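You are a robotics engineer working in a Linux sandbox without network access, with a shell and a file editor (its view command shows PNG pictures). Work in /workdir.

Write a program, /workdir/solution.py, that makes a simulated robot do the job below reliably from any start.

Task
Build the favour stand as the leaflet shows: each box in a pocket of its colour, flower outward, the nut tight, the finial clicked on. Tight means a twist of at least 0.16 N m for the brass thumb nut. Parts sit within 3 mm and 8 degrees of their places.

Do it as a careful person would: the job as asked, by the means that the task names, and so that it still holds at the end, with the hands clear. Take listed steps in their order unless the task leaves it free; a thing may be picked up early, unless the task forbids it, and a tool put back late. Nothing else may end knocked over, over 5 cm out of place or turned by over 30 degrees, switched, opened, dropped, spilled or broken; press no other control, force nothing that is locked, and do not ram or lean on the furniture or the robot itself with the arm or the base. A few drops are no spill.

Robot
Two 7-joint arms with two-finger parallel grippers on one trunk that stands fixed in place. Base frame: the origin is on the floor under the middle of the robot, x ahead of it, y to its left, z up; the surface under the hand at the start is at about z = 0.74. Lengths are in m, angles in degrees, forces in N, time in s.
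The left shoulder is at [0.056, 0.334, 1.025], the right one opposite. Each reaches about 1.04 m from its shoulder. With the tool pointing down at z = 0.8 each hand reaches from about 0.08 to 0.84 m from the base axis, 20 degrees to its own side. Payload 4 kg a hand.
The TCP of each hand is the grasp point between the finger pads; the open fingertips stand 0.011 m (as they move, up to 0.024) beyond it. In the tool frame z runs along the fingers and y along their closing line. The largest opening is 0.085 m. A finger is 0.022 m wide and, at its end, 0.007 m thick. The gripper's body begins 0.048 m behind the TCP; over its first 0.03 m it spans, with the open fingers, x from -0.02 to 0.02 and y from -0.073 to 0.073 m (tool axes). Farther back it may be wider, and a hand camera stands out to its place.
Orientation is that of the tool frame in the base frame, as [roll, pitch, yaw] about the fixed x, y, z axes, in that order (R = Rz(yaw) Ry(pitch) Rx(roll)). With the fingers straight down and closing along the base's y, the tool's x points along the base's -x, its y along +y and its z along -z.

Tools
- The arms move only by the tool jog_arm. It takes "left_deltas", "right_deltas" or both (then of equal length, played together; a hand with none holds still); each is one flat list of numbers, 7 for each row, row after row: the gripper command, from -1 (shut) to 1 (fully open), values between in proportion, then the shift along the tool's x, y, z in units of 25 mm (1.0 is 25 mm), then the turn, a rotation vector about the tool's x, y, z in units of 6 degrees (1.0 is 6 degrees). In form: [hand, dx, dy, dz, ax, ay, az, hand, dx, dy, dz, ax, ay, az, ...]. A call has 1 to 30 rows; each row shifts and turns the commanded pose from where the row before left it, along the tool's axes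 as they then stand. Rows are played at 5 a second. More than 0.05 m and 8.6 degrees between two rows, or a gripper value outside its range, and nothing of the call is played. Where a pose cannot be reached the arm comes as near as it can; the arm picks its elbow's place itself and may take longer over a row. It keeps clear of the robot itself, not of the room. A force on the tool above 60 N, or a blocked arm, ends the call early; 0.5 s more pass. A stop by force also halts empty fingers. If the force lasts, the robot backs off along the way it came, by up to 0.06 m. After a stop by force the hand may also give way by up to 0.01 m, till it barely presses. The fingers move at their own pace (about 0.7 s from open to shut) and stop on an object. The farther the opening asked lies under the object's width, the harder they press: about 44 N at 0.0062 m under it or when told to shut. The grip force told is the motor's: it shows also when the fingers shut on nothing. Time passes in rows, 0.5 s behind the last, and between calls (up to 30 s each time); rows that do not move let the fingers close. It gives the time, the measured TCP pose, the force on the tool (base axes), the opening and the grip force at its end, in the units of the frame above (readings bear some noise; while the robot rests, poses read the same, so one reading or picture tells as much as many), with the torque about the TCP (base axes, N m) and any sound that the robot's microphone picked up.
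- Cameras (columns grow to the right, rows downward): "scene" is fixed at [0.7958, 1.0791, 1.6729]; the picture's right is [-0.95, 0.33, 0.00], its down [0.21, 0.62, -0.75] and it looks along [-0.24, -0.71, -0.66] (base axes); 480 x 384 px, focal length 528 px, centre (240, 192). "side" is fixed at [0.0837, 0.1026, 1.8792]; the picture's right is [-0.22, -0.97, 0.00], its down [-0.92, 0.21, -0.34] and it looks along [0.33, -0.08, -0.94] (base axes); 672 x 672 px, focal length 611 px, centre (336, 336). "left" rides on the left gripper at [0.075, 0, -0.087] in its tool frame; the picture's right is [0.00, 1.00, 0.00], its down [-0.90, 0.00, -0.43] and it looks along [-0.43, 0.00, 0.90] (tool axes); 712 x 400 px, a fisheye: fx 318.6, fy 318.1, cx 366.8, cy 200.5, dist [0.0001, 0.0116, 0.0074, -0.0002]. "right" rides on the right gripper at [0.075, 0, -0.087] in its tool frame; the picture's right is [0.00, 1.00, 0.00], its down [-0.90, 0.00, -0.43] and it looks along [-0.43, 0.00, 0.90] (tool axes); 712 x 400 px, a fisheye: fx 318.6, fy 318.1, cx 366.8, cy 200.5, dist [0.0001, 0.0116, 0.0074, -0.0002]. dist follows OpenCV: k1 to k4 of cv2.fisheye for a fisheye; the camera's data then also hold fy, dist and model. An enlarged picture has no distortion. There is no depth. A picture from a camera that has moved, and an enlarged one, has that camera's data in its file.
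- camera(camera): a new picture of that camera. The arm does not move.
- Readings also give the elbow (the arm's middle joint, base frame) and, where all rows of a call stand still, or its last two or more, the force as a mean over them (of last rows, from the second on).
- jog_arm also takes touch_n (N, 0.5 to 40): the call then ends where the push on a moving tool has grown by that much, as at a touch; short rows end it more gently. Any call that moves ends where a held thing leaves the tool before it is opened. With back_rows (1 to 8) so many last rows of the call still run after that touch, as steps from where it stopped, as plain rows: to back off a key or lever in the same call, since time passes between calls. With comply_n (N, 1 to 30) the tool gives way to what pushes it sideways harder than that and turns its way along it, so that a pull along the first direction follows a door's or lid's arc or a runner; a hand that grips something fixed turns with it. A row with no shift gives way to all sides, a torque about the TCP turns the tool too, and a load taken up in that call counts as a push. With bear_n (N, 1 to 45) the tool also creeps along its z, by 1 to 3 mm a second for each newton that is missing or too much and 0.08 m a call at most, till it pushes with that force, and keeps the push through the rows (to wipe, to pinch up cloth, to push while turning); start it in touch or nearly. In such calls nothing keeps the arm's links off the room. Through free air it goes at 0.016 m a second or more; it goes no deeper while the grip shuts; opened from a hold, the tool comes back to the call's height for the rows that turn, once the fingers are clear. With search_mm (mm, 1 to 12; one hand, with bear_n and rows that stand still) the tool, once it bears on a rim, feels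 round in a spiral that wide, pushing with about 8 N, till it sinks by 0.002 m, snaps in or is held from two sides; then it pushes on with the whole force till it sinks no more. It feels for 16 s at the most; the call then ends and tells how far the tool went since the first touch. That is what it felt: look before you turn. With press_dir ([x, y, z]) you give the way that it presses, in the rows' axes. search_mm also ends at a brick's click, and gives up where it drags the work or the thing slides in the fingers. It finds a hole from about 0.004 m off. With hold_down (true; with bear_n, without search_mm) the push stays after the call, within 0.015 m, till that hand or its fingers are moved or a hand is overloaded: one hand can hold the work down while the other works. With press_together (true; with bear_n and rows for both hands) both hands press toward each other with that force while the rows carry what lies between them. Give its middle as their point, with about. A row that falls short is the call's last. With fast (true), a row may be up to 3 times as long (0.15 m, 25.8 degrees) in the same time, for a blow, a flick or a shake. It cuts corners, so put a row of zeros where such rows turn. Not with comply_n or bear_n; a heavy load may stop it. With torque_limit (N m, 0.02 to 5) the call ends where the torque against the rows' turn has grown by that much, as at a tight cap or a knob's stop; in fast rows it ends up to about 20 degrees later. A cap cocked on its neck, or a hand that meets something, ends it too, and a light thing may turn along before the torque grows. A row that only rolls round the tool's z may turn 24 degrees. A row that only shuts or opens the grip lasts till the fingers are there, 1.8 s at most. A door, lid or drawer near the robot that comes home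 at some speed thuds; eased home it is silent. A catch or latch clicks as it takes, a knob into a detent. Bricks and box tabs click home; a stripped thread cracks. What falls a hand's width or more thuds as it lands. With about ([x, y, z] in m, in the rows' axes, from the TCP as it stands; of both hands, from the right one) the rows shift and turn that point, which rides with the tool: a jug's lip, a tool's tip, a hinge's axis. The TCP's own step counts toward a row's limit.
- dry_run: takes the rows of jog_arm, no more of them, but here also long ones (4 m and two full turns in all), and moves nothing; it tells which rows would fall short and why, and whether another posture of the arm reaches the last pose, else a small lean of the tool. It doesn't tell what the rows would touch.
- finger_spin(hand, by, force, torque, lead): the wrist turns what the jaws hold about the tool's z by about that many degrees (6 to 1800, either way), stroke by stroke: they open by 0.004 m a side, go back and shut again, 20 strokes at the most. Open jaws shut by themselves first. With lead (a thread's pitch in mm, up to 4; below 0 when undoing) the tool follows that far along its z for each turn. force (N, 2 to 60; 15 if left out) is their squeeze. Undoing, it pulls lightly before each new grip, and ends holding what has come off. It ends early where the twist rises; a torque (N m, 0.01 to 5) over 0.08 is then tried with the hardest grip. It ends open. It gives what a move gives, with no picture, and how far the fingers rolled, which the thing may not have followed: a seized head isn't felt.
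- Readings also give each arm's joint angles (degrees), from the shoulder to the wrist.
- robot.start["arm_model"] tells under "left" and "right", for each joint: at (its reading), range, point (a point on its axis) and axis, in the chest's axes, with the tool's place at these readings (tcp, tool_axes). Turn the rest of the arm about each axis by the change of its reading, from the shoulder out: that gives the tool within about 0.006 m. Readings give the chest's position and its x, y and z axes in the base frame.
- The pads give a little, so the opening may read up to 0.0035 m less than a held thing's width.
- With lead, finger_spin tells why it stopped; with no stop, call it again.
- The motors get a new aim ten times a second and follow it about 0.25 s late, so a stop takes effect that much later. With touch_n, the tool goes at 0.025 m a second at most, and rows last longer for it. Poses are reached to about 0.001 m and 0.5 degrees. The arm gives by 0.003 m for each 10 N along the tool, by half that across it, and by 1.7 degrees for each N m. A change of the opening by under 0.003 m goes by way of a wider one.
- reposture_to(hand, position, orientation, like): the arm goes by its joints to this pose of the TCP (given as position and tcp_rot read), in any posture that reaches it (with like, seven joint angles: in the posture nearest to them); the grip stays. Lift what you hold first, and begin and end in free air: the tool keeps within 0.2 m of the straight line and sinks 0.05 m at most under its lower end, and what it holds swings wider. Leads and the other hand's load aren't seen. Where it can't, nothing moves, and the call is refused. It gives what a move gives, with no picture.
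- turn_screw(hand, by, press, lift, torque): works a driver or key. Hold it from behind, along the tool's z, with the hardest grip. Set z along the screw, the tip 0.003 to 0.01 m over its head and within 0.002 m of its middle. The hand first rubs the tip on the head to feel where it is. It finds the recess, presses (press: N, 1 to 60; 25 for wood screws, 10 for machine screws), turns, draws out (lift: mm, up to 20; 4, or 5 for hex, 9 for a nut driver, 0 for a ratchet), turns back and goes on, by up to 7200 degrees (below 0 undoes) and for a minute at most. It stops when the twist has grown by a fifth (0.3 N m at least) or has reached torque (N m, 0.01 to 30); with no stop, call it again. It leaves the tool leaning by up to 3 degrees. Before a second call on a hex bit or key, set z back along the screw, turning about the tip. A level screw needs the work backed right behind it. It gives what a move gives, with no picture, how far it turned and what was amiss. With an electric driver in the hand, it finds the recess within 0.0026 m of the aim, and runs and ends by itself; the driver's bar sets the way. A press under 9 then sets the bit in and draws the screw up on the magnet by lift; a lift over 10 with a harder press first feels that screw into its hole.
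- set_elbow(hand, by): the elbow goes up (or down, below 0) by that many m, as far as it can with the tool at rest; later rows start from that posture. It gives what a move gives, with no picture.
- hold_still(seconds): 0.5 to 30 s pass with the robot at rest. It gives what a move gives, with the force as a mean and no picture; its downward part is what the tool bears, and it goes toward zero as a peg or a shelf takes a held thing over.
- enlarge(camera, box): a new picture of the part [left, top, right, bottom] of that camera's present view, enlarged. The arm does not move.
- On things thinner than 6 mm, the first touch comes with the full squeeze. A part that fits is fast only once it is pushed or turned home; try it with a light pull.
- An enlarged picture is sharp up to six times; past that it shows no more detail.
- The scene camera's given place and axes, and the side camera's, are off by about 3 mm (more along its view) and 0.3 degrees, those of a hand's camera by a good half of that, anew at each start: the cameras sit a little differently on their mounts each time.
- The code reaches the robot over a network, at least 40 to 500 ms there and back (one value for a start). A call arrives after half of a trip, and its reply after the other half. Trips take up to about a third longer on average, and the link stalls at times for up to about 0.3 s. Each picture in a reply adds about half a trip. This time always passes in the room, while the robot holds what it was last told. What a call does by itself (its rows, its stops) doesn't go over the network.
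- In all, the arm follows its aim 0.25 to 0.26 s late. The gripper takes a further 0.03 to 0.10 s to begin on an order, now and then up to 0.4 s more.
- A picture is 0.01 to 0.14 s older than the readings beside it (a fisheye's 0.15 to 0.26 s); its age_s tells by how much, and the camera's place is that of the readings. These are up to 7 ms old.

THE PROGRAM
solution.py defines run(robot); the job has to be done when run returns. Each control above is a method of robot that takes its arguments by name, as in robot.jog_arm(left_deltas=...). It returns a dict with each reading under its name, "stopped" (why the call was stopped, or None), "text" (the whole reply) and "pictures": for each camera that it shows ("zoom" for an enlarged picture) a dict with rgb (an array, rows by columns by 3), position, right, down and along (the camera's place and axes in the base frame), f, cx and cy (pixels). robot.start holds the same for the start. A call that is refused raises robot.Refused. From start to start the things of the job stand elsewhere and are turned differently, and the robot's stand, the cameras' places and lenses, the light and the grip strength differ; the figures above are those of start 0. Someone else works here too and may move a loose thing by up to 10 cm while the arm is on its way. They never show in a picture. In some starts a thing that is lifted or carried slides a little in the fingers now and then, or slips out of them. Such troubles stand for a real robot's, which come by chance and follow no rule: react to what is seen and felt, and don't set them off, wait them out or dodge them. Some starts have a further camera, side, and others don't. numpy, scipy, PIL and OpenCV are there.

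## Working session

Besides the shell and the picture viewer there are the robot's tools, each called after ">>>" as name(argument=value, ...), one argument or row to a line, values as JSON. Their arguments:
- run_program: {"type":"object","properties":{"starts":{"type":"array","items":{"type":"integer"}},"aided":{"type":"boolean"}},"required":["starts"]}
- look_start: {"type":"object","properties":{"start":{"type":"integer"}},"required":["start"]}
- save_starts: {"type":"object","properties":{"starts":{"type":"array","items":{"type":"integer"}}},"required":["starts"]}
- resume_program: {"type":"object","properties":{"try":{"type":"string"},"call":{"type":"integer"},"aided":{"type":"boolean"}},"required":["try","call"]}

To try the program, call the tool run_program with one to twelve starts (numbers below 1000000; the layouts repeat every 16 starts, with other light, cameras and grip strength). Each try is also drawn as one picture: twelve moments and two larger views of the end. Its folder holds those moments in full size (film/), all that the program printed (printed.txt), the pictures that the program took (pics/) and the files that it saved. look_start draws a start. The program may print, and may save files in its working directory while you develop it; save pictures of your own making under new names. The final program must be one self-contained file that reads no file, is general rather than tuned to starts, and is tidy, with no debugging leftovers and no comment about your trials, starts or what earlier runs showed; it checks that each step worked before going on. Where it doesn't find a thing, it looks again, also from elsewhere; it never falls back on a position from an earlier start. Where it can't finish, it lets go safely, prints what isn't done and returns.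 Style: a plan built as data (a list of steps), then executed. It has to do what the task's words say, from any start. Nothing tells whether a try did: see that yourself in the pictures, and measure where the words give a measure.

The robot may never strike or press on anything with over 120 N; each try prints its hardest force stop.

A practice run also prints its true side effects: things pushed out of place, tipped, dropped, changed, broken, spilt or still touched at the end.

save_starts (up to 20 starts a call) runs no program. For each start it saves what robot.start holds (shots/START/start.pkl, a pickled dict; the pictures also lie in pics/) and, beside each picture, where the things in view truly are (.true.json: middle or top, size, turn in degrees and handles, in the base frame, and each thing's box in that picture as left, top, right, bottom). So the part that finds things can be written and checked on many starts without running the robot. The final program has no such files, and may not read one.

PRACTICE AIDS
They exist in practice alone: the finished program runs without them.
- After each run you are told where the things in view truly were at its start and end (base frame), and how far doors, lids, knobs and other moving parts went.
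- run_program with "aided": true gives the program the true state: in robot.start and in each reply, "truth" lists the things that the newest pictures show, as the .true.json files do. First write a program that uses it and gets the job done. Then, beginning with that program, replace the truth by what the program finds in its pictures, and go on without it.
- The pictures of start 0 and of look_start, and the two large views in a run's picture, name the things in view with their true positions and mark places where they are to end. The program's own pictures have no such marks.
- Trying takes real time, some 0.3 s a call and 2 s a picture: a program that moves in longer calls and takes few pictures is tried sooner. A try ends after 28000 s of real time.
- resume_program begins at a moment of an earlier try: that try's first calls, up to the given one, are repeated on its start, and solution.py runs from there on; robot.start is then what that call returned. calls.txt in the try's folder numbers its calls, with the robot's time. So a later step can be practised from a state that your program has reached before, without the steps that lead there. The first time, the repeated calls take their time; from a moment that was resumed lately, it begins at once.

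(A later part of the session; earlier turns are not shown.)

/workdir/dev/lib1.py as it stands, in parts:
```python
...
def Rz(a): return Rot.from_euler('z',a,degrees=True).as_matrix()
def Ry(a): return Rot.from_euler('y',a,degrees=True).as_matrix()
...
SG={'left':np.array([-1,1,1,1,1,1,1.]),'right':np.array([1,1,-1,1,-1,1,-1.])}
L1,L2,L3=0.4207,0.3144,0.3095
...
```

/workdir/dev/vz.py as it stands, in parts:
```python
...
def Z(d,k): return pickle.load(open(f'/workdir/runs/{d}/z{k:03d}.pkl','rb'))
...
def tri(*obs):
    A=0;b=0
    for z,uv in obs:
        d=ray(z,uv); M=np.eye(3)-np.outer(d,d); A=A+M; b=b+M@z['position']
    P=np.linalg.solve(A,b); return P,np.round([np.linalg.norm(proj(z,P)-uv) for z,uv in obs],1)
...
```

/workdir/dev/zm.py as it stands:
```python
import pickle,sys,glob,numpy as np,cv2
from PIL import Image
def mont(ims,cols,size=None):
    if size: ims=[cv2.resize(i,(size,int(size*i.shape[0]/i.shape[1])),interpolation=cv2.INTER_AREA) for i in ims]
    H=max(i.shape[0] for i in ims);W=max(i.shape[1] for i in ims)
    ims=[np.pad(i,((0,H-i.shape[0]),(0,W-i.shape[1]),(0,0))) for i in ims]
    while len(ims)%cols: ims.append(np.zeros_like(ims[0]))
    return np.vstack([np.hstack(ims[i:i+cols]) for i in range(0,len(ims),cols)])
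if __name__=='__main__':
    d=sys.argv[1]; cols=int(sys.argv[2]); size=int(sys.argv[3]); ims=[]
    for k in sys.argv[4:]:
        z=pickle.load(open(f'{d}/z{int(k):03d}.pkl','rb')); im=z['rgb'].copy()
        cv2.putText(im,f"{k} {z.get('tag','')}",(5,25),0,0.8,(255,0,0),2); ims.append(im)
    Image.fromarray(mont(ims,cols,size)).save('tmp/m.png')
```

>>> run_program(
  starts=[1,6,9,11],
  aided=true,
)

```text
start 1: the program ran to its end; ended at 88 s after 30 calls; force stops 0; side effects: none; picture: runs/010_start1/film.png
truly, at the start (base frame, m): favour stand base middle [0.415, -0.06, 0.838], turned -90.0 degrees; upper tier middle [0.56, -0.313, 0.761], turned -91.0 degrees; long pillar middle [0.494, -0.587, 0.777], turned 124.0 degrees; short collar middle [0.217, -0.457, 0.764], turned 98.0 degrees; small blue favour box middle [0.628, 0.208, 0.763], turned -88.0 degrees; small mint favour box middle [0.414, 0.192, 0.771], turned -26.0 degrees; small blue favour box middle [0.224, 0.345, 0.769], turned 32.0 degrees; small mint favour box middle [0.412, 0.251, 0.771], turned 10.0 degrees; small blue favour box middle [0.562, 0.284, 0.77], turned 138.0 degrees; small mint favour box middle [0.272, 0.204, 0.771], turned -44.0 degrees; small blue favour box middle [0.359, 0.319, 0.771], turned -159.0 degrees; small mint favour box middle [0.218, 0.087, 0.767], turned 87.0 degrees; small pink favour box middle [0.395, 0.419, 0.763], turned 49.0 degrees; small pink favour box middle [0.224, -0.358, 0.769], turned -7.0 degrees; small pink favour box middle [0.219, -0.122, 0.768], turned 121.0 degrees; small pink favour box middle [0.324, -0.282, 0.771], turned 30.0 degrees
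truly, at the end (base frame, m): favour stand base middle [0.415, -0.06, 0.838], turned -90.0 degrees; upper tier middle [0.56, -0.313, 0.761], turned -91.0 degrees; long pillar middle [0.494, -0.587, 0.777], turned 124.0 degrees; short collar middle [0.217, -0.457, 0.764], turned 98.0 degrees; small blue favour box middle [0.628, 0.208, 0.763], turned -88.0 degrees; small mint favour box middle [0.414, 0.192, 0.771], turned -26.0 degrees; small blue favour box middle [0.224, 0.345, 0.769], turned 32.0 degrees; small mint favour box middle [0.412, 0.251, 0.771], turned 10.0 degrees; small blue favour box middle [0.562, 0.284, 0.77], turned 138.0 degrees; small mint favour box middle [0.272, 0.204, 0.771], turned -44.0 degrees; small blue favour box middle [0.359, 0.319, 0.771], turned -159.0 degrees; small mint favour box middle [0.218, 0.087, 0.767], turned 87.0 degrees; small pink favour box middle [0.395, 0.419, 0.763], turned 49.0 degrees; small pink favour box middle [0.224, -0.358, 0.769], turned -7.0 degrees; small pink favour box middle [0.219, -0.122, 0.768], turned 121.0 degrees; small pink favour box middle [0.324, -0.282, 0.771], turned 30.0 degrees
 0.3] None [-140.   20. -139.  117.   14.   63.   -4.] [-0.6, -0.3, 0.9] 0.0852
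wide 3
go [-36.  19. -40.  89.  14.  57.  -6.] r t 23.1 real 4.5 err [0.  0.  0.4] [ 0.1 -0.1 -0.3] None [-35.  20. -39.  88.  15.  57.  -6.] [0.6, -0.5, 1.0] 0.085
wide 4
go [  7.  18. -42.  96.  47.  53. -69.] r t 27.1 real 2.7 err [-0.1 -0.1  0. ] [ 0.1 -0.1 -0.1] None [  8.  19. -41.  95.  47.  53. -69.] [0.5, 0.0, 0.3] 0.085
wide 5
go [-21.  11. -76. 100.  11.  77. -57.] r t 29.7 real 1.4 err [ 0.2 -0.5 -0.1] [-0.1 -0.1 -0. ] None [-17.  14. -74.  99.  14.  78. -59.] [0.2, -0.2, -0.1] 0.085
wide 6
go [ 14.  23. -33.  87.  13.  74. -92.] r t 32.3 real 1.9 err [ 0.1 -0.4  0.3] [-0.1  0.2 -0.1] None [ 15.  24. -33.  86.  13.  74. -92.] [-0.5, -0.5, 0.7] 0.085
zoom 7 base
go [ 14.  23. -33.  87.  13.  74. -12.] r t 37.2 real 3.3 err [ 0.2 -0.2  0.5] [-0.1 -0.2  0.1] None [ 14.  24. -34.  86.  14.  74. -12.] [0.7, -0.1, 0.0] 0.085
zoom 8 base
go [ 14.  23. -33.  87.  13.  74.  68.] r t 42.1 real 3.3 err [-0.2 -0.2  0.3] [-0.  -0.1 -0.3] None [ 14.  24. -34.  86.  14.  74.  67.] [-0.4, 0.4, -0.5] 0.085
zoom 9 base
go [-157.   18. -154.  118.    8.   63.    0.] r t 50.2 real 4.5 err [-0.1  0.3 -0.3] [ 0.1 -0.2  0. ] None [-149.   18. -144.  118.   11.   62.    1.] [-0.2, -0.4, -1.0] 0.085
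go [-36.  19. -40.  89.  14.  57.  -6.] l t 55.6 real 3.9 err [-0.1  0.   0. ] [-0.3  0.2 -0. ] None [-35.  20. -38.  88.  14.  57.  -6.] [-0.5, -0.4, -0.6] 0.0852
wide 10
go [  7.  18. -42.  96.  47.  53. -69.] l t 59.6 real 4.4 err [ 0.3 -0.2 -0.1] [ 0.2 -0.1  0.1] None [  8.  19. -42.  95.  48.  54. -69.] [-0.1, -0.3, 0.0] 0.0852
wide 11
go [-21.  11. -76. 100.  11.  77. -57.] l t 62.1 real 1.1 err [ 0.2 -0.1  0.1] [-0.  -0.3 -0.1] None [-17.  14. -74.  99.  14.  78. -59.] [0.0, -0.6, -0.2] 0.0852
wide 12
go [ 32.  30. -27.  76.  14.  75.  69.] l t 69.4 real 2.9 err [-0.3  0.2 -0.2] [-0.   0.2  0. ] None [ 32.  30. -27.  75.  14.  75.  69.] [1.0, -1.1, 0.8] 0.0852
zoom 13 base
go [ 32.  30. -27.  76.  14.  75. -11.] l t 74.3 real 1.9 err [-0.2 -0.   0.1] [-0.1  0.  -0.1] None [ 33.  30. -25.  75.  13.  75. -10.] [-0.1, 0.9, 0.0] 0.0852
zoom 14 base
go [ 32.  30. -27.  76.  14.  75. -91.] l t 79.2 real 2.4 err [-0.3  0.6  0.1] [-0.   0.2 -0.1] None [ 32.  30. -26.  75.  13.  75. -90.] [0.0, 0.3, 0.7] 0.0852
zoom 15 base
go [-147.   19. -148.  118.   12.   64.   -5.] l t 87.6 real 5.0 err [ 0.3 -0.5 -0.1] [-0.2 -0.3 -0.2] None [-140.   20. -139.  118.   14.   63.   -4.] [-0.9, 0.1, 0.0] 0.0852

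start 6: the program ran to its end; ended at 104 s after 30 calls; force stops 0; side effects: none; picture: runs/010_start6/film.png
truly, at the start (base frame, m): favour stand base middle [0.615, 0.04, 0.838], turned -90.0 degrees; upper tier middle [0.691, -0.232, 0.761], turned 70.0 degrees; long pillar middle [0.625, -0.447, 0.756], turned -6.0 degrees; short collar middle [0.512, -0.128, 0.768], turned -167.0 degrees; small blue favour box middle [0.83, 0.231, 0.763], turned -172.0 degrees; small mint favour box middle [0.461, 0.269, 0.771], turned -30.0 degrees; small blue favour box middle [0.446, 0.502, 0.767], turned -75.0 degrees; small mint favour box middle [0.54, 0.451, 0.771], turned -93.0 degrees; small blue favour box middle [0.6, 0.46, 0.771], turned 142.0 degrees; small mint favour box middle [0.765, 0.445, 0.769], turned 168.0 degrees; small blue favour box middle [0.676, 0.358, 0.771], turned -162.0 degrees; small mint favour box middle [0.754, 0.328, 0.771], turned 121.0 degrees; small pink favour box middle [0.423, 0.381, 0.769], turned -129.0 degrees; small pink favour box middle [0.415, -0.291, 0.768], turned -163.0 degrees; small pink favour box middle [0.535, -0.265, 0.771], turned -7.0 degrees; small pink favour box middle [0.414, -0.224, 0.767], turned -84.0 degrees
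truly, at the end (base frame, m): favour stand base middle [0.615, 0.04, 0.838], turned -90.0 degrees; upper tier middle [0.691, -0.232, 0.761], turned 70.0 degrees; long pillar middle [0.625, -0.447, 0.756], turned -6.0 degrees; short collar middle [0.512, -0.128, 0.768], turned -167.0 degrees; small blue favour box middle [0.83, 0.231, 0.763], turned -172.0 degrees; small mint favour box middle [0.461, 0.269, 0.771], turned -30.0 degrees; small blue favour box middle [0.446, 0.502, 0.767], turned -75.0 degrees; small mint favour box middle [0.54, 0.451, 0.771], turned -93.0 degrees; small blue favour box middle [0.6, 0.46, 0.771], turned 142.0 degrees; small mint favour box middle [0.765, 0.445, 0.769], turned 168.0 degrees; small blue favour box middle [0.676, 0.358, 0.771], turned -162.0 degrees; small mint favour box middle [0.754, 0.328, 0.771], turned 121.0 degrees; small pink favour box middle [0.423, 0.381, 0.769], turned -129.0 degrees; small pink favour box middle [0.415, -0.291, 0.768], turned -163.0 degrees; small pink favour box middle [0.535, -0.265, 0.771], turned -7.0 degrees; small pink favour box middle [0.414, -0.224, 0.767], turned -84.0 degrees
.1  0.2] None [-139.   20. -139.  117.   14.   63.   -5.] [-0.1, 0.3, 0.6] 0.0852
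wide 3
go [-36.  19. -40.  89.  14.  57.  -6.] r t 28.2 real 4.7 err [ 0.2 -0.3 -0.1] [ 0.3  0.2 -0.1] None [-35.  20. -39.  88.  14.  57.  -6.] [-1.1, 1.3, -0.5] 0.0852
wide 4
go [  7.  18. -42.  96.  47.  53. -69.] r t 33.1 real 2.6 err [0.5 0.3 0.5] [-0.1  0.1 -0.1] None [  8.  19. -41.  94.  47.  54. -68.] [-0.4, -0.2, 0.7] 0.0852
wide 5
go [-21.  11. -76. 100.  11.  77. -57.] r t 36.5 real 2.0 err [ 0.6 -0.8 -0.3] [0.  0.2 0. ] None [-17.  14. -74.  99.  14.  78. -59.] [0.7, -0.7, -0.1] 0.0852
wide 6
go [ 19.  32. -26.  77.  17.  59. -92.] r t 40.4 real 2.4 err [ 0.4 -0.2 -0.2] [-0.2  0.  -0.1] None [ 19.  32. -25.  76.  17.  59. -92.] [1.1, 0.6, 0.6] 0.0852
zoom 7 base
go [ 19.  32. -26.  77.  17.  59. -12.] r t 46.2 real 3.0 err [-0.4 -0.1  0.1] [ 0.2 -0.1  0. ] None [ 18.  32. -27.  76.  19.  58. -13.] [-0.2, 0.0, 0.1] 0.0852
zoom 8 base
go [ 19.  32. -26.  77.  17.  59.  68.] r t 52.0 real 3.6 err [0.2 0.6 0.8] [-0.   0.2  0.1] None [ 18.  32. -26.  76.  18.  59.  68.] [-0.2, 0.2, -0.7] 0.0852
zoom 9 base
go [-157.   18. -154.  118.    8.   63.    0.] r t 61.1 real 4.8 err [ 0.1 -0.1 -0.7] [ 0.  -0.1  0.1] None [-148.   18. -144.  118.   11.   62.    1.] [-0.2, 0.5, 0.3] 0.0852
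go [-36.  19. -40.  89.  14.  57.  -6.] l t 66.9 real 3.9 err [ 0.6  0.2 -0.1] [ 0.  -0.2  0.1] None [-35.  20. -39.  88.  15.  56.  -6.] [0.1, -0.8, 0.8] 0.0852
wide 10
go [  7.  18. -42.  96.  47.  53. -69.] l t 71.8 real 3.4 err [-0.2  0.   0. ] [-0.1  0.2 -0.1] None [  8.  19. -40.  94.  47.  53. -68.] [-0.1, 0.1, -0.6] 0.0852
wide 11
go [-21.  11. -76. 100.  11.  77. -57.] l t 75.4 real 1.3 err [ 0.4  0.  -0.2] [ 0.1 -0.4  0.1] None [-17.  14. -74.  99.  14.  78. -59.] [0.9, 0.3, 0.1] 0.0852
wide 12
go [ 12.  31. -26.  76.  16.  64.  68.] l t 83.5 real 3.3 err [-0.4  0.1  0.4] [-0.3 -0.1  0.1] None [ 12.  32. -27.  76.  17.  64.  68.] [-0.2, -0.4, -0.3] 0.0852
zoom 13 base
go [ 12.  31. -26.  76.  16.  64. -12.] l t 89.3 real 2.9 err [-0.1  0.6 -0.1] [ 0.  -0.2 -0.1] None [ 13.  31. -24.  76.  15.  63. -11.] [0.4, 0.6, -0.2] 0.0852
zoom 14 base
go [ 12.  31. -26.  76.  16.  64. -92.] l t 95.0 real 2.5 err [-0.6  0.3  0.4] [0.  0.2 0.1] None [ 14.  31. -24.  75.  15.  64. -91.] [-0.7, -0.3, 0.9] 0.0852
zoom 15 base
go [-147.   19. -148.  118.   12.   64.   -5.] l t 103.5 real 3.9 err [ 0.4 -0.1  0.3] [-0.1 -0.2  0.2] None [-140.   20. -139.  118.   14.   63.   -4.] [0.3, -0.4, 0.3] 0.0852

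start 9: the program ran to its end; ended at 107 s after 30 calls; force stops 0; side effects: none; picture: runs/010_start9/film.png
truly, at the start (base frame, m): favour stand base middle [0.415, -0.01, 0.838], turned -90.0 degrees; upper tier middle [0.536, -0.271, 0.761], turned -30.0 degrees; long pillar middle [0.547, -0.491, 0.777], turned -77.0 degrees; short collar middle [0.212, -0.395, 0.76], turned 120.0 degrees; small blue favour box middle [0.553, 0.397, 0.771], turned 55.0 degrees; small mint favour box middle [0.622, 0.082, 0.763], turned 157.0 degrees; small blue favour box middle [0.497, 0.251, 0.771], turned 38.0 degrees; small mint favour box middle [0.41, 0.451, 0.768], turned -54.0 degrees; small blue favour box middle [0.652, 0.155, 0.763], turned 137.0 degrees; small mint favour box middle [0.239, 0.454, 0.767], turned -62.0 degrees; small blue favour box middle [0.603, 0.001, 0.763], turned 92.0 degrees; small mint favour box middle [0.222, 0.216, 0.769], turned 131.0 degrees; small pink favour box middle [0.475, 0.185, 0.771], turned -80.0 degrees; small pink favour box middle [0.215, -0.149, 0.768], turned 38.0 degrees; small pink favour box middle [0.343, -0.182, 0.771], turned -178.0 degrees; small pink favour box middle [0.206, -0.227, 0.763], turned -90.0 degrees
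truly, at the end (base frame, m): favour stand base middle [0.415, -0.01, 0.838], turned -90.0 degrees; upper tier middle [0.536, -0.271, 0.761], turned -30.0 degrees; long pillar middle [0.547, -0.491, 0.777], turned -77.0 degrees; short collar middle [0.212, -0.395, 0.76], turned 120.0 degrees; small blue favour box middle [0.553, 0.397, 0.771], turned 55.0 degrees; small mint favour box middle [0.622, 0.082, 0.763], turned 157.0 degrees; small blue favour box middle [0.497, 0.251, 0.771], turned 38.0 degrees; small mint favour box middle [0.41, 0.451, 0.768], turned -54.0 degrees; small blue favour box middle [0.652, 0.155, 0.763], turned 137.0 degrees; small mint favour box middle [0.239, 0.454, 0.767], turned -62.0 degrees; small blue favour box middle [0.603, 0.001, 0.763], turned 92.0 degrees; small mint favour box middle [0.222, 0.216, 0.769], turned 131.0 degrees; small pink favour box middle [0.475, 0.185, 0.771], turned -80.0 degrees; small pink favour box middle [0.215, -0.149, 0.768], turned 38.0 degrees; small pink favour box middle [0.343, -0.182, 0.771], turned -178.0 degrees; small pink favour box middle [0.206, -0.227, 0.763], turned -90.0 degrees
-0.1] None [-148.   18. -144.  118.   11.   62.    1.] [-0.6, 0.1, 0.7] 0.0854
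wide 3
go [-36.  19. -40.  89.  14.  57.  -6.] r t 29.3 real 4.7 err [-0.2  0.  -0.4] [-0.1 -0.  -0. ] None [-35.  20. -38.  88.  15.  57.  -6.] [0.3, -0.2, -0.2] 0.0852
wide 4
go [  7.  18. -42.  96.  47.  53. -69.] r t 34.3 real 2.8 err [ 0.4  0.3 -0.1] [ 0.1  0.2 -0.2] None [  8.  19. -42.  94.  48.  54. -69.] [-0.5, -0.1, 0.4] 0.0852
wide 5
go [-21.  11. -76. 100.  11.  77. -57.] r t 37.9 real 2.0 err [-0.4 -0.6  0. ] [ 0.  -0.1  0.1] None [-17.  14. -74.  99.  14.  78. -59.] [-0.4, 0.4, 0.6] 0.0852
wide 6
go [ 24.  27. -29.  81.  13.  76. -91.] r t 41.7 real 1.8 err [ 0.5  0.7 -0.1] [-0.   0.1 -0.2] None [ 23.  28. -30.  80.  14.  76. -92.] [-0.3, -0.4, 0.1] 0.0852
zoom 7 base
go [ 24.  27. -29.  81.  13.  76. -11.] r t 47.6 real 3.5 err [-0.2 -0.1  0.1] [-0.1 -0.1  0.1] None [ 24.  28. -29.  80.  14.  76. -12.] [-0.5, 0.4, -0.2] 0.0852
zoom 8 base
go [ 24.  27. -29.  81.  13.  76.  69.] r t 53.4 real 3.6 err [ 0.1 -0.4 -0.2] [ 0.1  0.1 -0.2] None [ 23.  28. -30.  80.  14.  76.  68.] [0.5, 0.2, 0.3] 0.0852
zoom 9 base
go [-157.   18. -154.  118.    8.   63.    0.] r t 63.0 real 5.2 err [-0.7 -0.1  0. ] [ 0.1 -0.  -0.1] None [-149.   18. -144.  118.   10.   62.    1.] [0.1, -0.1, -0.8] 0.0852
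go [-36.  19. -40.  89.  14.  57.  -6.] l t 69.2 real 5.2 err [ 0.5 -0.4  0.3] [ 0.1  0.2 -0.1] None [-35.  20. -40.  88.  16.  57.  -7.] [0.1, 0.7, 0.3] 0.0854
wide 10
go [  7.  18. -42.  96.  47.  53. -69.] l t 74.1 real 2.1 err [-0.2 -0.6  0.7] [-0.1 -0.   0.2] None [  8.  19. -41.  95.  47.  53. -68.] [-0.6, 0.4, 0.1] 0.0854
wide 11
go [-21.  11. -76. 100.  11.  77. -57.] l t 77.7 real 1.1 err [-0.1  0.   0.7] [0.  0.  0.1] None [-17.  14. -73.  99.  14.  78. -59.] [-0.4, -0.2, -0.1] 0.0854
wide 12
go [ 27.  28. -28.  78.  13.  77.  69.] l t 86.0 real 3.3 err [-0.2  0.1 -0. ] [0.1 0.  0.2] None [ 26.  29. -29.  77.  14.  77.  68.] [-0.4, 0.3, -0.1] 0.0854
zoom 13 base
go [ 27.  28. -28.  78.  13.  77. -11.] l t 91.8 real 3.0 err [ 0.1  0.4 -0.3] [0.1 0.  0.1] None [ 28.  29. -26.  77.  12.  77. -10.] [0.2, 0.1, -0.3] 0.0854
zoom 14 base
go [ 27.  28. -28.  78.  13.  77. -91.] l t 97.7 real 2.1 err [-0.3 -0.3 -0.2] [-0.1  0.   0.1] None [ 28.  29. -26.  77.  12.  77. -90.] [0.4, -0.1, 0.0] 0.0854
zoom 15 base
go [-147.   19. -148.  118.   12.   64.   -5.] l t 106.9 real 4.1 err [ 0.1 -0.5  0.4] [-0.3  0.1  0.1] None [-140.   20. -139.  117.   14.   63.   -4.] [0.1, 0.4, -0.1] 0.0854

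start 11: the program ran to its end; ended at 89 s after 30 calls; force stops 0; side effects: none; picture: runs/010_start11/film.png
truly, at the start (base frame, m): favour stand base middle [0.587, -0.158, 0.838], turned -10.0 degrees; upper tier middle [0.56, -0.43, 0.761], turned -90.0 degrees; long pillar middle [0.73, -0.557, 0.777], turned -64.0 degrees; short collar middle [0.305, -0.517, 0.76], turned 38.0 degrees; small blue favour box middle [0.65, 0.174, 0.771], turned 111.0 degrees; small mint favour box middle [0.635, 0.295, 0.768], turned 148.0 degrees; small blue favour box middle [0.342, -0.079, 0.771], turned 113.0 degrees; small mint favour box middle [0.38, 0.123, 0.771], turned -148.0 degrees; small blue favour box middle [0.376, 0.301, 0.768], turned -138.0 degrees; small mint favour box middle [0.339, 0.191, 0.771], turned -63.0 degrees; small blue favour box middle [0.52, 0.065, 0.771], turned 175.0 degrees; small mint favour box middle [0.454, 0.347, 0.763], turned -40.0 degrees; small pink favour box middle [0.525, 0.138, 0.771], turned 5.0 degrees; small pink favour box middle [0.733, -0.346, 0.763], turned 175.0 degrees; small pink favour box middle [0.525, -0.619, 0.768], turned -105.0 degrees; small pink favour box middle [0.38, -0.399, 0.771], turned 27.0 degrees
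truly, at the end (base frame, m): favour stand base middle [0.587, -0.158, 0.838], turned -10.0 degrees; upper tier middle [0.56, -0.43, 0.761], turned -90.0 degrees; long pillar middle [0.73, -0.557, 0.777], turned -64.0 degrees; short collar middle [0.305, -0.517, 0.76], turned 38.0 degrees; small blue favour box middle [0.65, 0.174, 0.771], turned 111.0 degrees; small mint favour box middle [0.635, 0.295, 0.768], turned 148.0 degrees; small blue favour box middle [0.342, -0.079, 0.771], turned 113.0 degrees; small mint favour box middle [0.38, 0.123, 0.771], turned -148.0 degrees; small blue favour box middle [0.376, 0.301, 0.768], turned -138.0 degrees; small mint favour box middle [0.339, 0.191, 0.771], turned -63.0 degrees; small blue favour box middle [0.52, 0.065, 0.771], turned 175.0 degrees; small mint favour box middle [0.454, 0.347, 0.763], turned -40.0 degrees; small pink favour box middle [0.525, 0.138, 0.771], turned 5.0 degrees; small pink favour box middle [0.733, -0.346, 0.763], turned 175.0 degrees; small pink favour box middle [0.525, -0.619, 0.768], turned -105.0 degrees; small pink favour box middle [0.38, -0.399, 0.771], turned 27.0 degrees
 -0.2  0. ] None [-148.   18. -144.  118.   11.   62.    1.] [0.5, -0.2, -0.4] 0.0853
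wide 3
go [-36.  19. -40.  89.  14.  57.  -6.] r t 22.6 real 3.2 err [ 0.1 -0.3  0.1] [ 0.1 -0.1 -0.1] None [-35.  20. -39.  88.  15.  57.  -6.] [0.1, -1.0, -0.5] 0.085
wide 4
go [  7.  18. -42.  96.  47.  53. -69.] r t 26.8 real 2.3 err [ 0.  -0.2  0.4] [-0.1 -0.   0. ] None [  8.  19. -42.  95.  48.  53. -68.] [-0.4, 0.4, 0.6] 0.085
wide 5
go [-21.  11. -76. 100.  11.  77. -57.] r t 29.5 real 1.8 err [-0.1  0.1 -0.1] [ 0.  -0.1  0.2] None [-17.  14. -74.  99.  14.  78. -59.] [0.4, -0.9, 0.3] 0.085
wide 6
go [  2.  30. -27.  76.  14.  72. -91.] r t 32.5 real 1.9 err [0.2 0.4 0.1] [-0.1  0.2 -0. ] None [  2.  31. -28.  75.  15.  73. -92.] [-0.4, -1.0, -0.5] 0.085
zoom 7 base
go [  2.  30. -27.  76.  14.  72. -11.] r t 37.6 real 3.4 err [0.5 0.2 0.4] [ 0.1 -0.  -0.1] None [  3.  30. -26.  75.  14.  72. -10.] [0.0, 0.1, 0.5] 0.085
zoom 8 base
go [  2.  30. -27.  76.  14.  72.  69.] r t 42.7 real 3.0 err [ 0.1  0.  -0.6] [ 0.1 -0.  -0.1] None [  2.  31. -27.  75.  15.  72.  69.] [-0.7, -0.1, -0.5] 0.085
zoom 9 base
go [-157.   18. -154.  118.    8.   63.    0.] r t 50.4 real 5.1 err [-0.2  0.1  0.3] [ 0.  -0.2  0.1] None [-149.   18. -144.  118.   10.   62.    1.] [0.3, 0.5, 0.5] 0.085
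go [-36.  19. -40.  89.  14.  57.  -6.] l t 56.3 real 3.5 err [-0.1 -0.2 -0.3] [-0.4  0.1 -0.1] None [-36.  20. -40.  88.  15.  57.  -6.] [-0.3, -0.3, 0.2] 0.0853
wide 10
go [  7.  18. -42.  96.  47.  53. -69.] l t 60.5 real 3.2 err [-0.3 -0.2 -0.5] [ 0.1  0.1 -0. ] None [  9.  19. -40.  95.  47.  53. -68.] [-0.5, 0.6, -0.2] 0.0853
wide 11
go [-21.  11. -76. 100.  11.  77. -57.] l t 63.2 real 2.1 err [-0.6 -0.1  0.1] [ 0.  -0.1  0.1] None [-17.  14. -74.  99.  13.  78. -59.] [0.0, 0.5, 1.1] 0.0853
wide 12
go [ 28.  33. -25.  77.  19.  52.  66.] l t 70.5 real 2.6 err [-0.6  0.  -0.2] [ 0.2 -0.1  0. ] None [ 28.  34. -26.  77.  21.  52.  66.] [0.0, 0.3, 0.4] 0.0853
zoom 13 base
go [ 28.  33. -25.  77.  19.  52. -14.] l t 75.5 real 2.0 err [-0.3  0.5  0.2] [ 0.1 -0.   0. ] None [ 29.  33. -24.  77.  19.  52. -13.] [0.9, -0.6, 0.3] 0.0853
zoom 14 base
go [ 28.  33. -25.  77.  19.  52. -94.] l t 80.5 real 2.1 err [-0.5  0.4 -0.3] [ 0.  -0.1  0.1] None [ 30.  33. -22.  77.  17.  51. -92.] [0.4, -0.9, -0.6] 0.0853
zoom 15 base
go [-147.   19. -148.  118.   12.   64.   -5.] l t 89.0 real 4.0 err [ 0.1 -0.4 -0.3] [-0.  -0.1 -0.1] None [-140.   20. -139.  118.   14.   63.   -4.] [0.0, 0.8, -0.4] 0.0853
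```

```bash
ls -lt --time-style=full-iso /workdir/runs | head
```

```text
total 44
drwxr-xr-x 4 agent agent 4096 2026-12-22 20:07:44.727122788 +0000 010_start9
drwxr-xr-x 4 agent agent 4096 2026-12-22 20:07:42.971122714 +0000 010_start6
drwxr-xr-x 4 agent agent 4096 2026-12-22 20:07:41.639122658 +0000 010_start1
drwxr-xr-x 4 agent agent 4096 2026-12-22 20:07:38.119122510 +0000 010_start11
drwxr-xr-x 4 agent agent 4096 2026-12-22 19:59:38.387102275 +0000 009_start0
drwxr-xr-x 4 agent agent 4096 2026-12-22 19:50:41.207079618 +0000 008_start0
drwxr-xr-x 4 agent agent 4096 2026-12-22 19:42:34.603059094 +0000 007_start0
drwxr-xr-x 4 agent agent 4096 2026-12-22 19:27:36.575021216 +0000 005_start0
drwxr-xr-x 4 agent agent 4096 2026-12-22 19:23:41.611011306 +0000 004_start0
```

```bash
cd /workdir; python dev/zm.py runs/010_start6 2 712 2 3 4 10 5 11 6 12; grep -h REFUSED runs/010*/printed.txt; head -5 runs/010_start9/printed.txt
```

```text
go [-157.   18. -154.  118.    8.   63.    0.] r t 8.1 real 4.5 err [ 0.1 -0.3  0.1] [ 0.  -0.2  0.1] None [-149.   18. -144.  118.   10.   62.    1.] [-0.9, 0.4, 0.3] 0.0852
wide 2
go [-157.   18. -154.  118.    8.   63.    0.] l t 22.4 real 7.8 err [ 0.1 -0.1 -0.2] [ 0.2 -0.  -0.1] None [-148.   18. -144.  118.   11.   62.    1.] [-0.6, 0.1, 0.7] 0.0854
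wide 3
go [-36.  19. -40.  89.  14.  57.  -6.] r t 29.3 real 4.7 err [-0.2  0.  -0.4] [-0.1 -0.  -0. ] None [-35.  20. -38.  88.  15.  57.  -6.] [0.3, -0.2, -0.2] 0.0852
```

View /workdir/tmp/m.png

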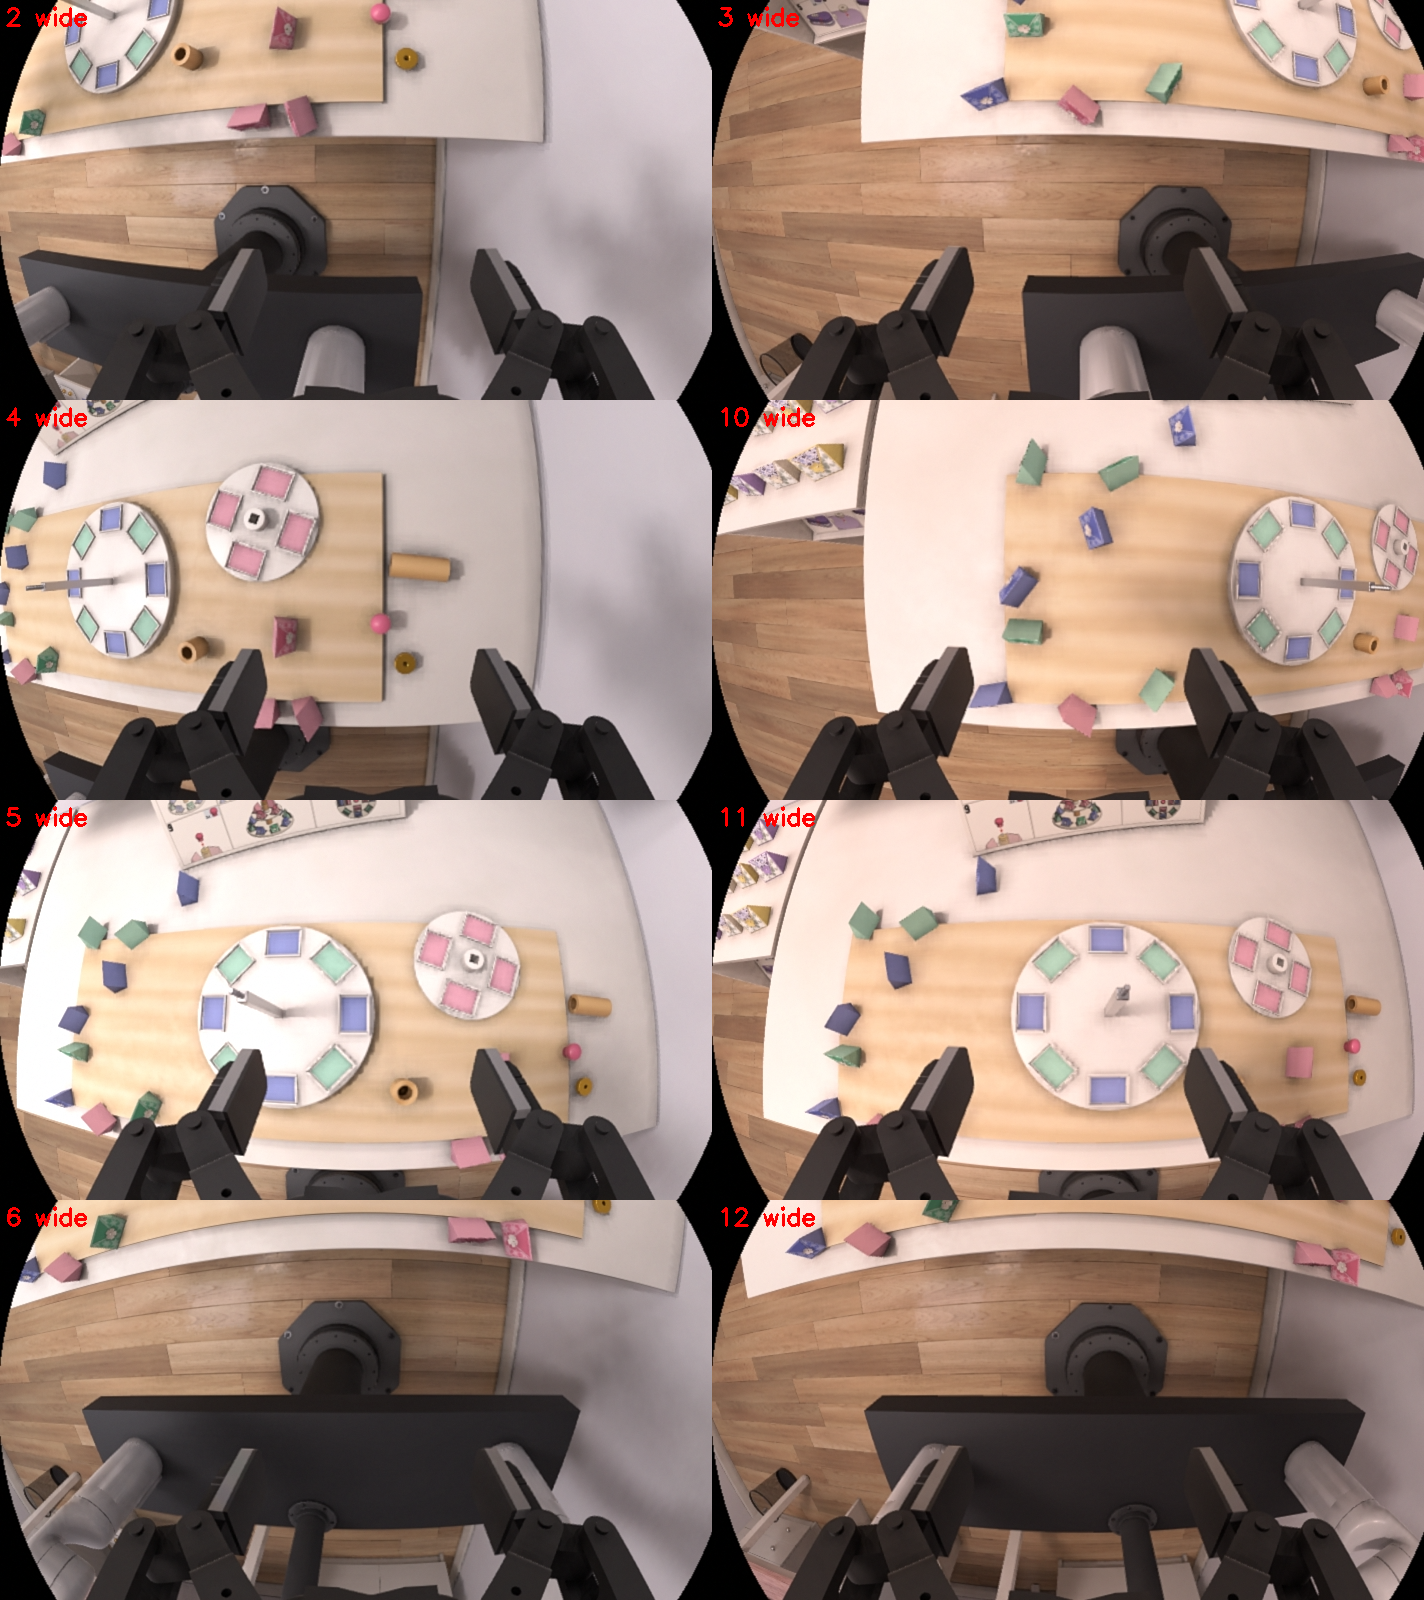

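```bash
cd /workdir; cat > tmp/a.py <<'E'
import sys,pickle,glob; sys.path.insert(0,'dev')
from vz import *
from lib1 import *
def ray(z,uv):
    x=np.array([(uv[0]-z['cx'])/z['f'],(uv[1]-z['cy'])/z['fy']]); r=np.linalg.norm(x); th=r; k=z['dist']
    for i in range(20): th=r/(1+k[0]*th**2+k[1]*th**4+k[2]*th**6+k[3]*th**8)
    return np.sin(th)*(x[0]*z['right']+x[1]*z['down'])/r+np.cos(th)*z['along']
import vz; vz.ray=ray
d='010_start6'
print(tri((Z(d,6),(83,211)),(Z(d,12),(864-712,212)),(Z(d,2),(19,256))))
print(tri((Z(d,6),(580,211)),(Z(d,12),(1366-712,212)),(Z(d,2),(421,291))))
def fk(h,q):
    t=q*SG[h]; S=np.array([0.06,0.33 if h=='left' else -0.33,1.0248])
    R=Rz(t[0])@Ry(t[1]); E=S+L1*R[:,2]; R=R@Rz(t[2])@Ry(t[3]); W=E+L2*R[:,2]; R=R@Rz(t[4])@Ry(t[5])@Rz(t[6]+180)
    return W+L3*R[:,2],R,E
for f in sorted(glob.glob('runs/010_start6/z*.pkl'))[::2]:
    z=pickle.load(open(f,'rb')); h=z['hand']; p,R,E=fk(h,np.array(z['read'][h+'_joint angles']))
    print(h,np.round((p-z['tcp'])*1e3,1),np.round(Rot.from_matrix(R.T@z['R']).magnitude()*57.3,2),np.round((E-z['read'][h+'_elbow'])*1e3))
s=pickle.load(open('shots/0/start.pkl','rb')); print(s['arm_model']['right']); print(set(round(pickle.load(open(f'shots/{i}/start.pkl','rb'))['chest position'][2],3) for i in range(32)))
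E
python tmp/a.py
```

```text
(array([0.1557, 0.4717, 0.7336]), array([1.9, 0.6, 1.2]))
(array([ 0.1638, -0.4582,  0.7448]), array([1.1, 1.1, 2. ]))
left [-11.3  -0.6   6.4] 0.11 [-9. -6.  3.]
right [  5.4 -22.6  -2.4] 0.06 [  6. -17.  -3.]
right [ 7.1 -2.6 -3. ] 0.02 [ 4.  1. -3.]
right [13.9  3.8 -2.8] 0.12 [ 7.  9. -0.]
right [ 5.1  1.1 -3.8] 0.15 [ 3.  8. -2.]
left [ 7.3  2.9 -2.4] 0.08 [ 4. -3. -1.]
left [14.  -4.2 -3.1] 0.07 [10. -7.  1.]
left [ 4.4 -1.9 -2.7] 0.08 [ 2. -8.  0.]
{'at': [11.54, 23.87, -29.65, 81.91, 11.84, 77.31, 138.35], 'range': [[-175.0, 175.0], [-126.0, 126.0], [-175.0, 175.0], [2.0, 145.0], [-175.0, 175.0], [-117.0, 117.0], [-175.0, 175.0]], 'point': [[0.06, -0.33, -0.1284], [0.0611, -0.3353, 0.0], [0.1458, -0.3245, 0.1924], [0.2252, -0.3026, 0.386], [0.3732, -0.1625, 0.3416], [0.4503, -0.0937, 0.3183], [0.4502, -0.0936, 0.1509]], 'axis': [[0.0, 0.0, 1.0], [-0.2001, 0.9798, 0.0], [-0.3965, -0.081, -0.9145], [-0.6171, 0.761, 0.2002], [-0.7287, -0.6487, 0.2195], [-0.6649, 0.747, -0.0001], [-0.0001, 0.0, 1.0]], 'slides': [False, False, False, False, False, False, False], 'tcp': [0.4502, -0.0936, 0.0088], 'tool_axes': [[-1.0, -0.0004, -0.0001], [-0.0004, 1.0, 0.0], [0.0001, 0.0, -1.0]]}
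{1.025}
```

```bash
cd /workdir; python dev/zm.py runs/004_start0 4 400 22 23 24 25 26 27 28 29 13 14 15 7
```

```text
(no output)
```

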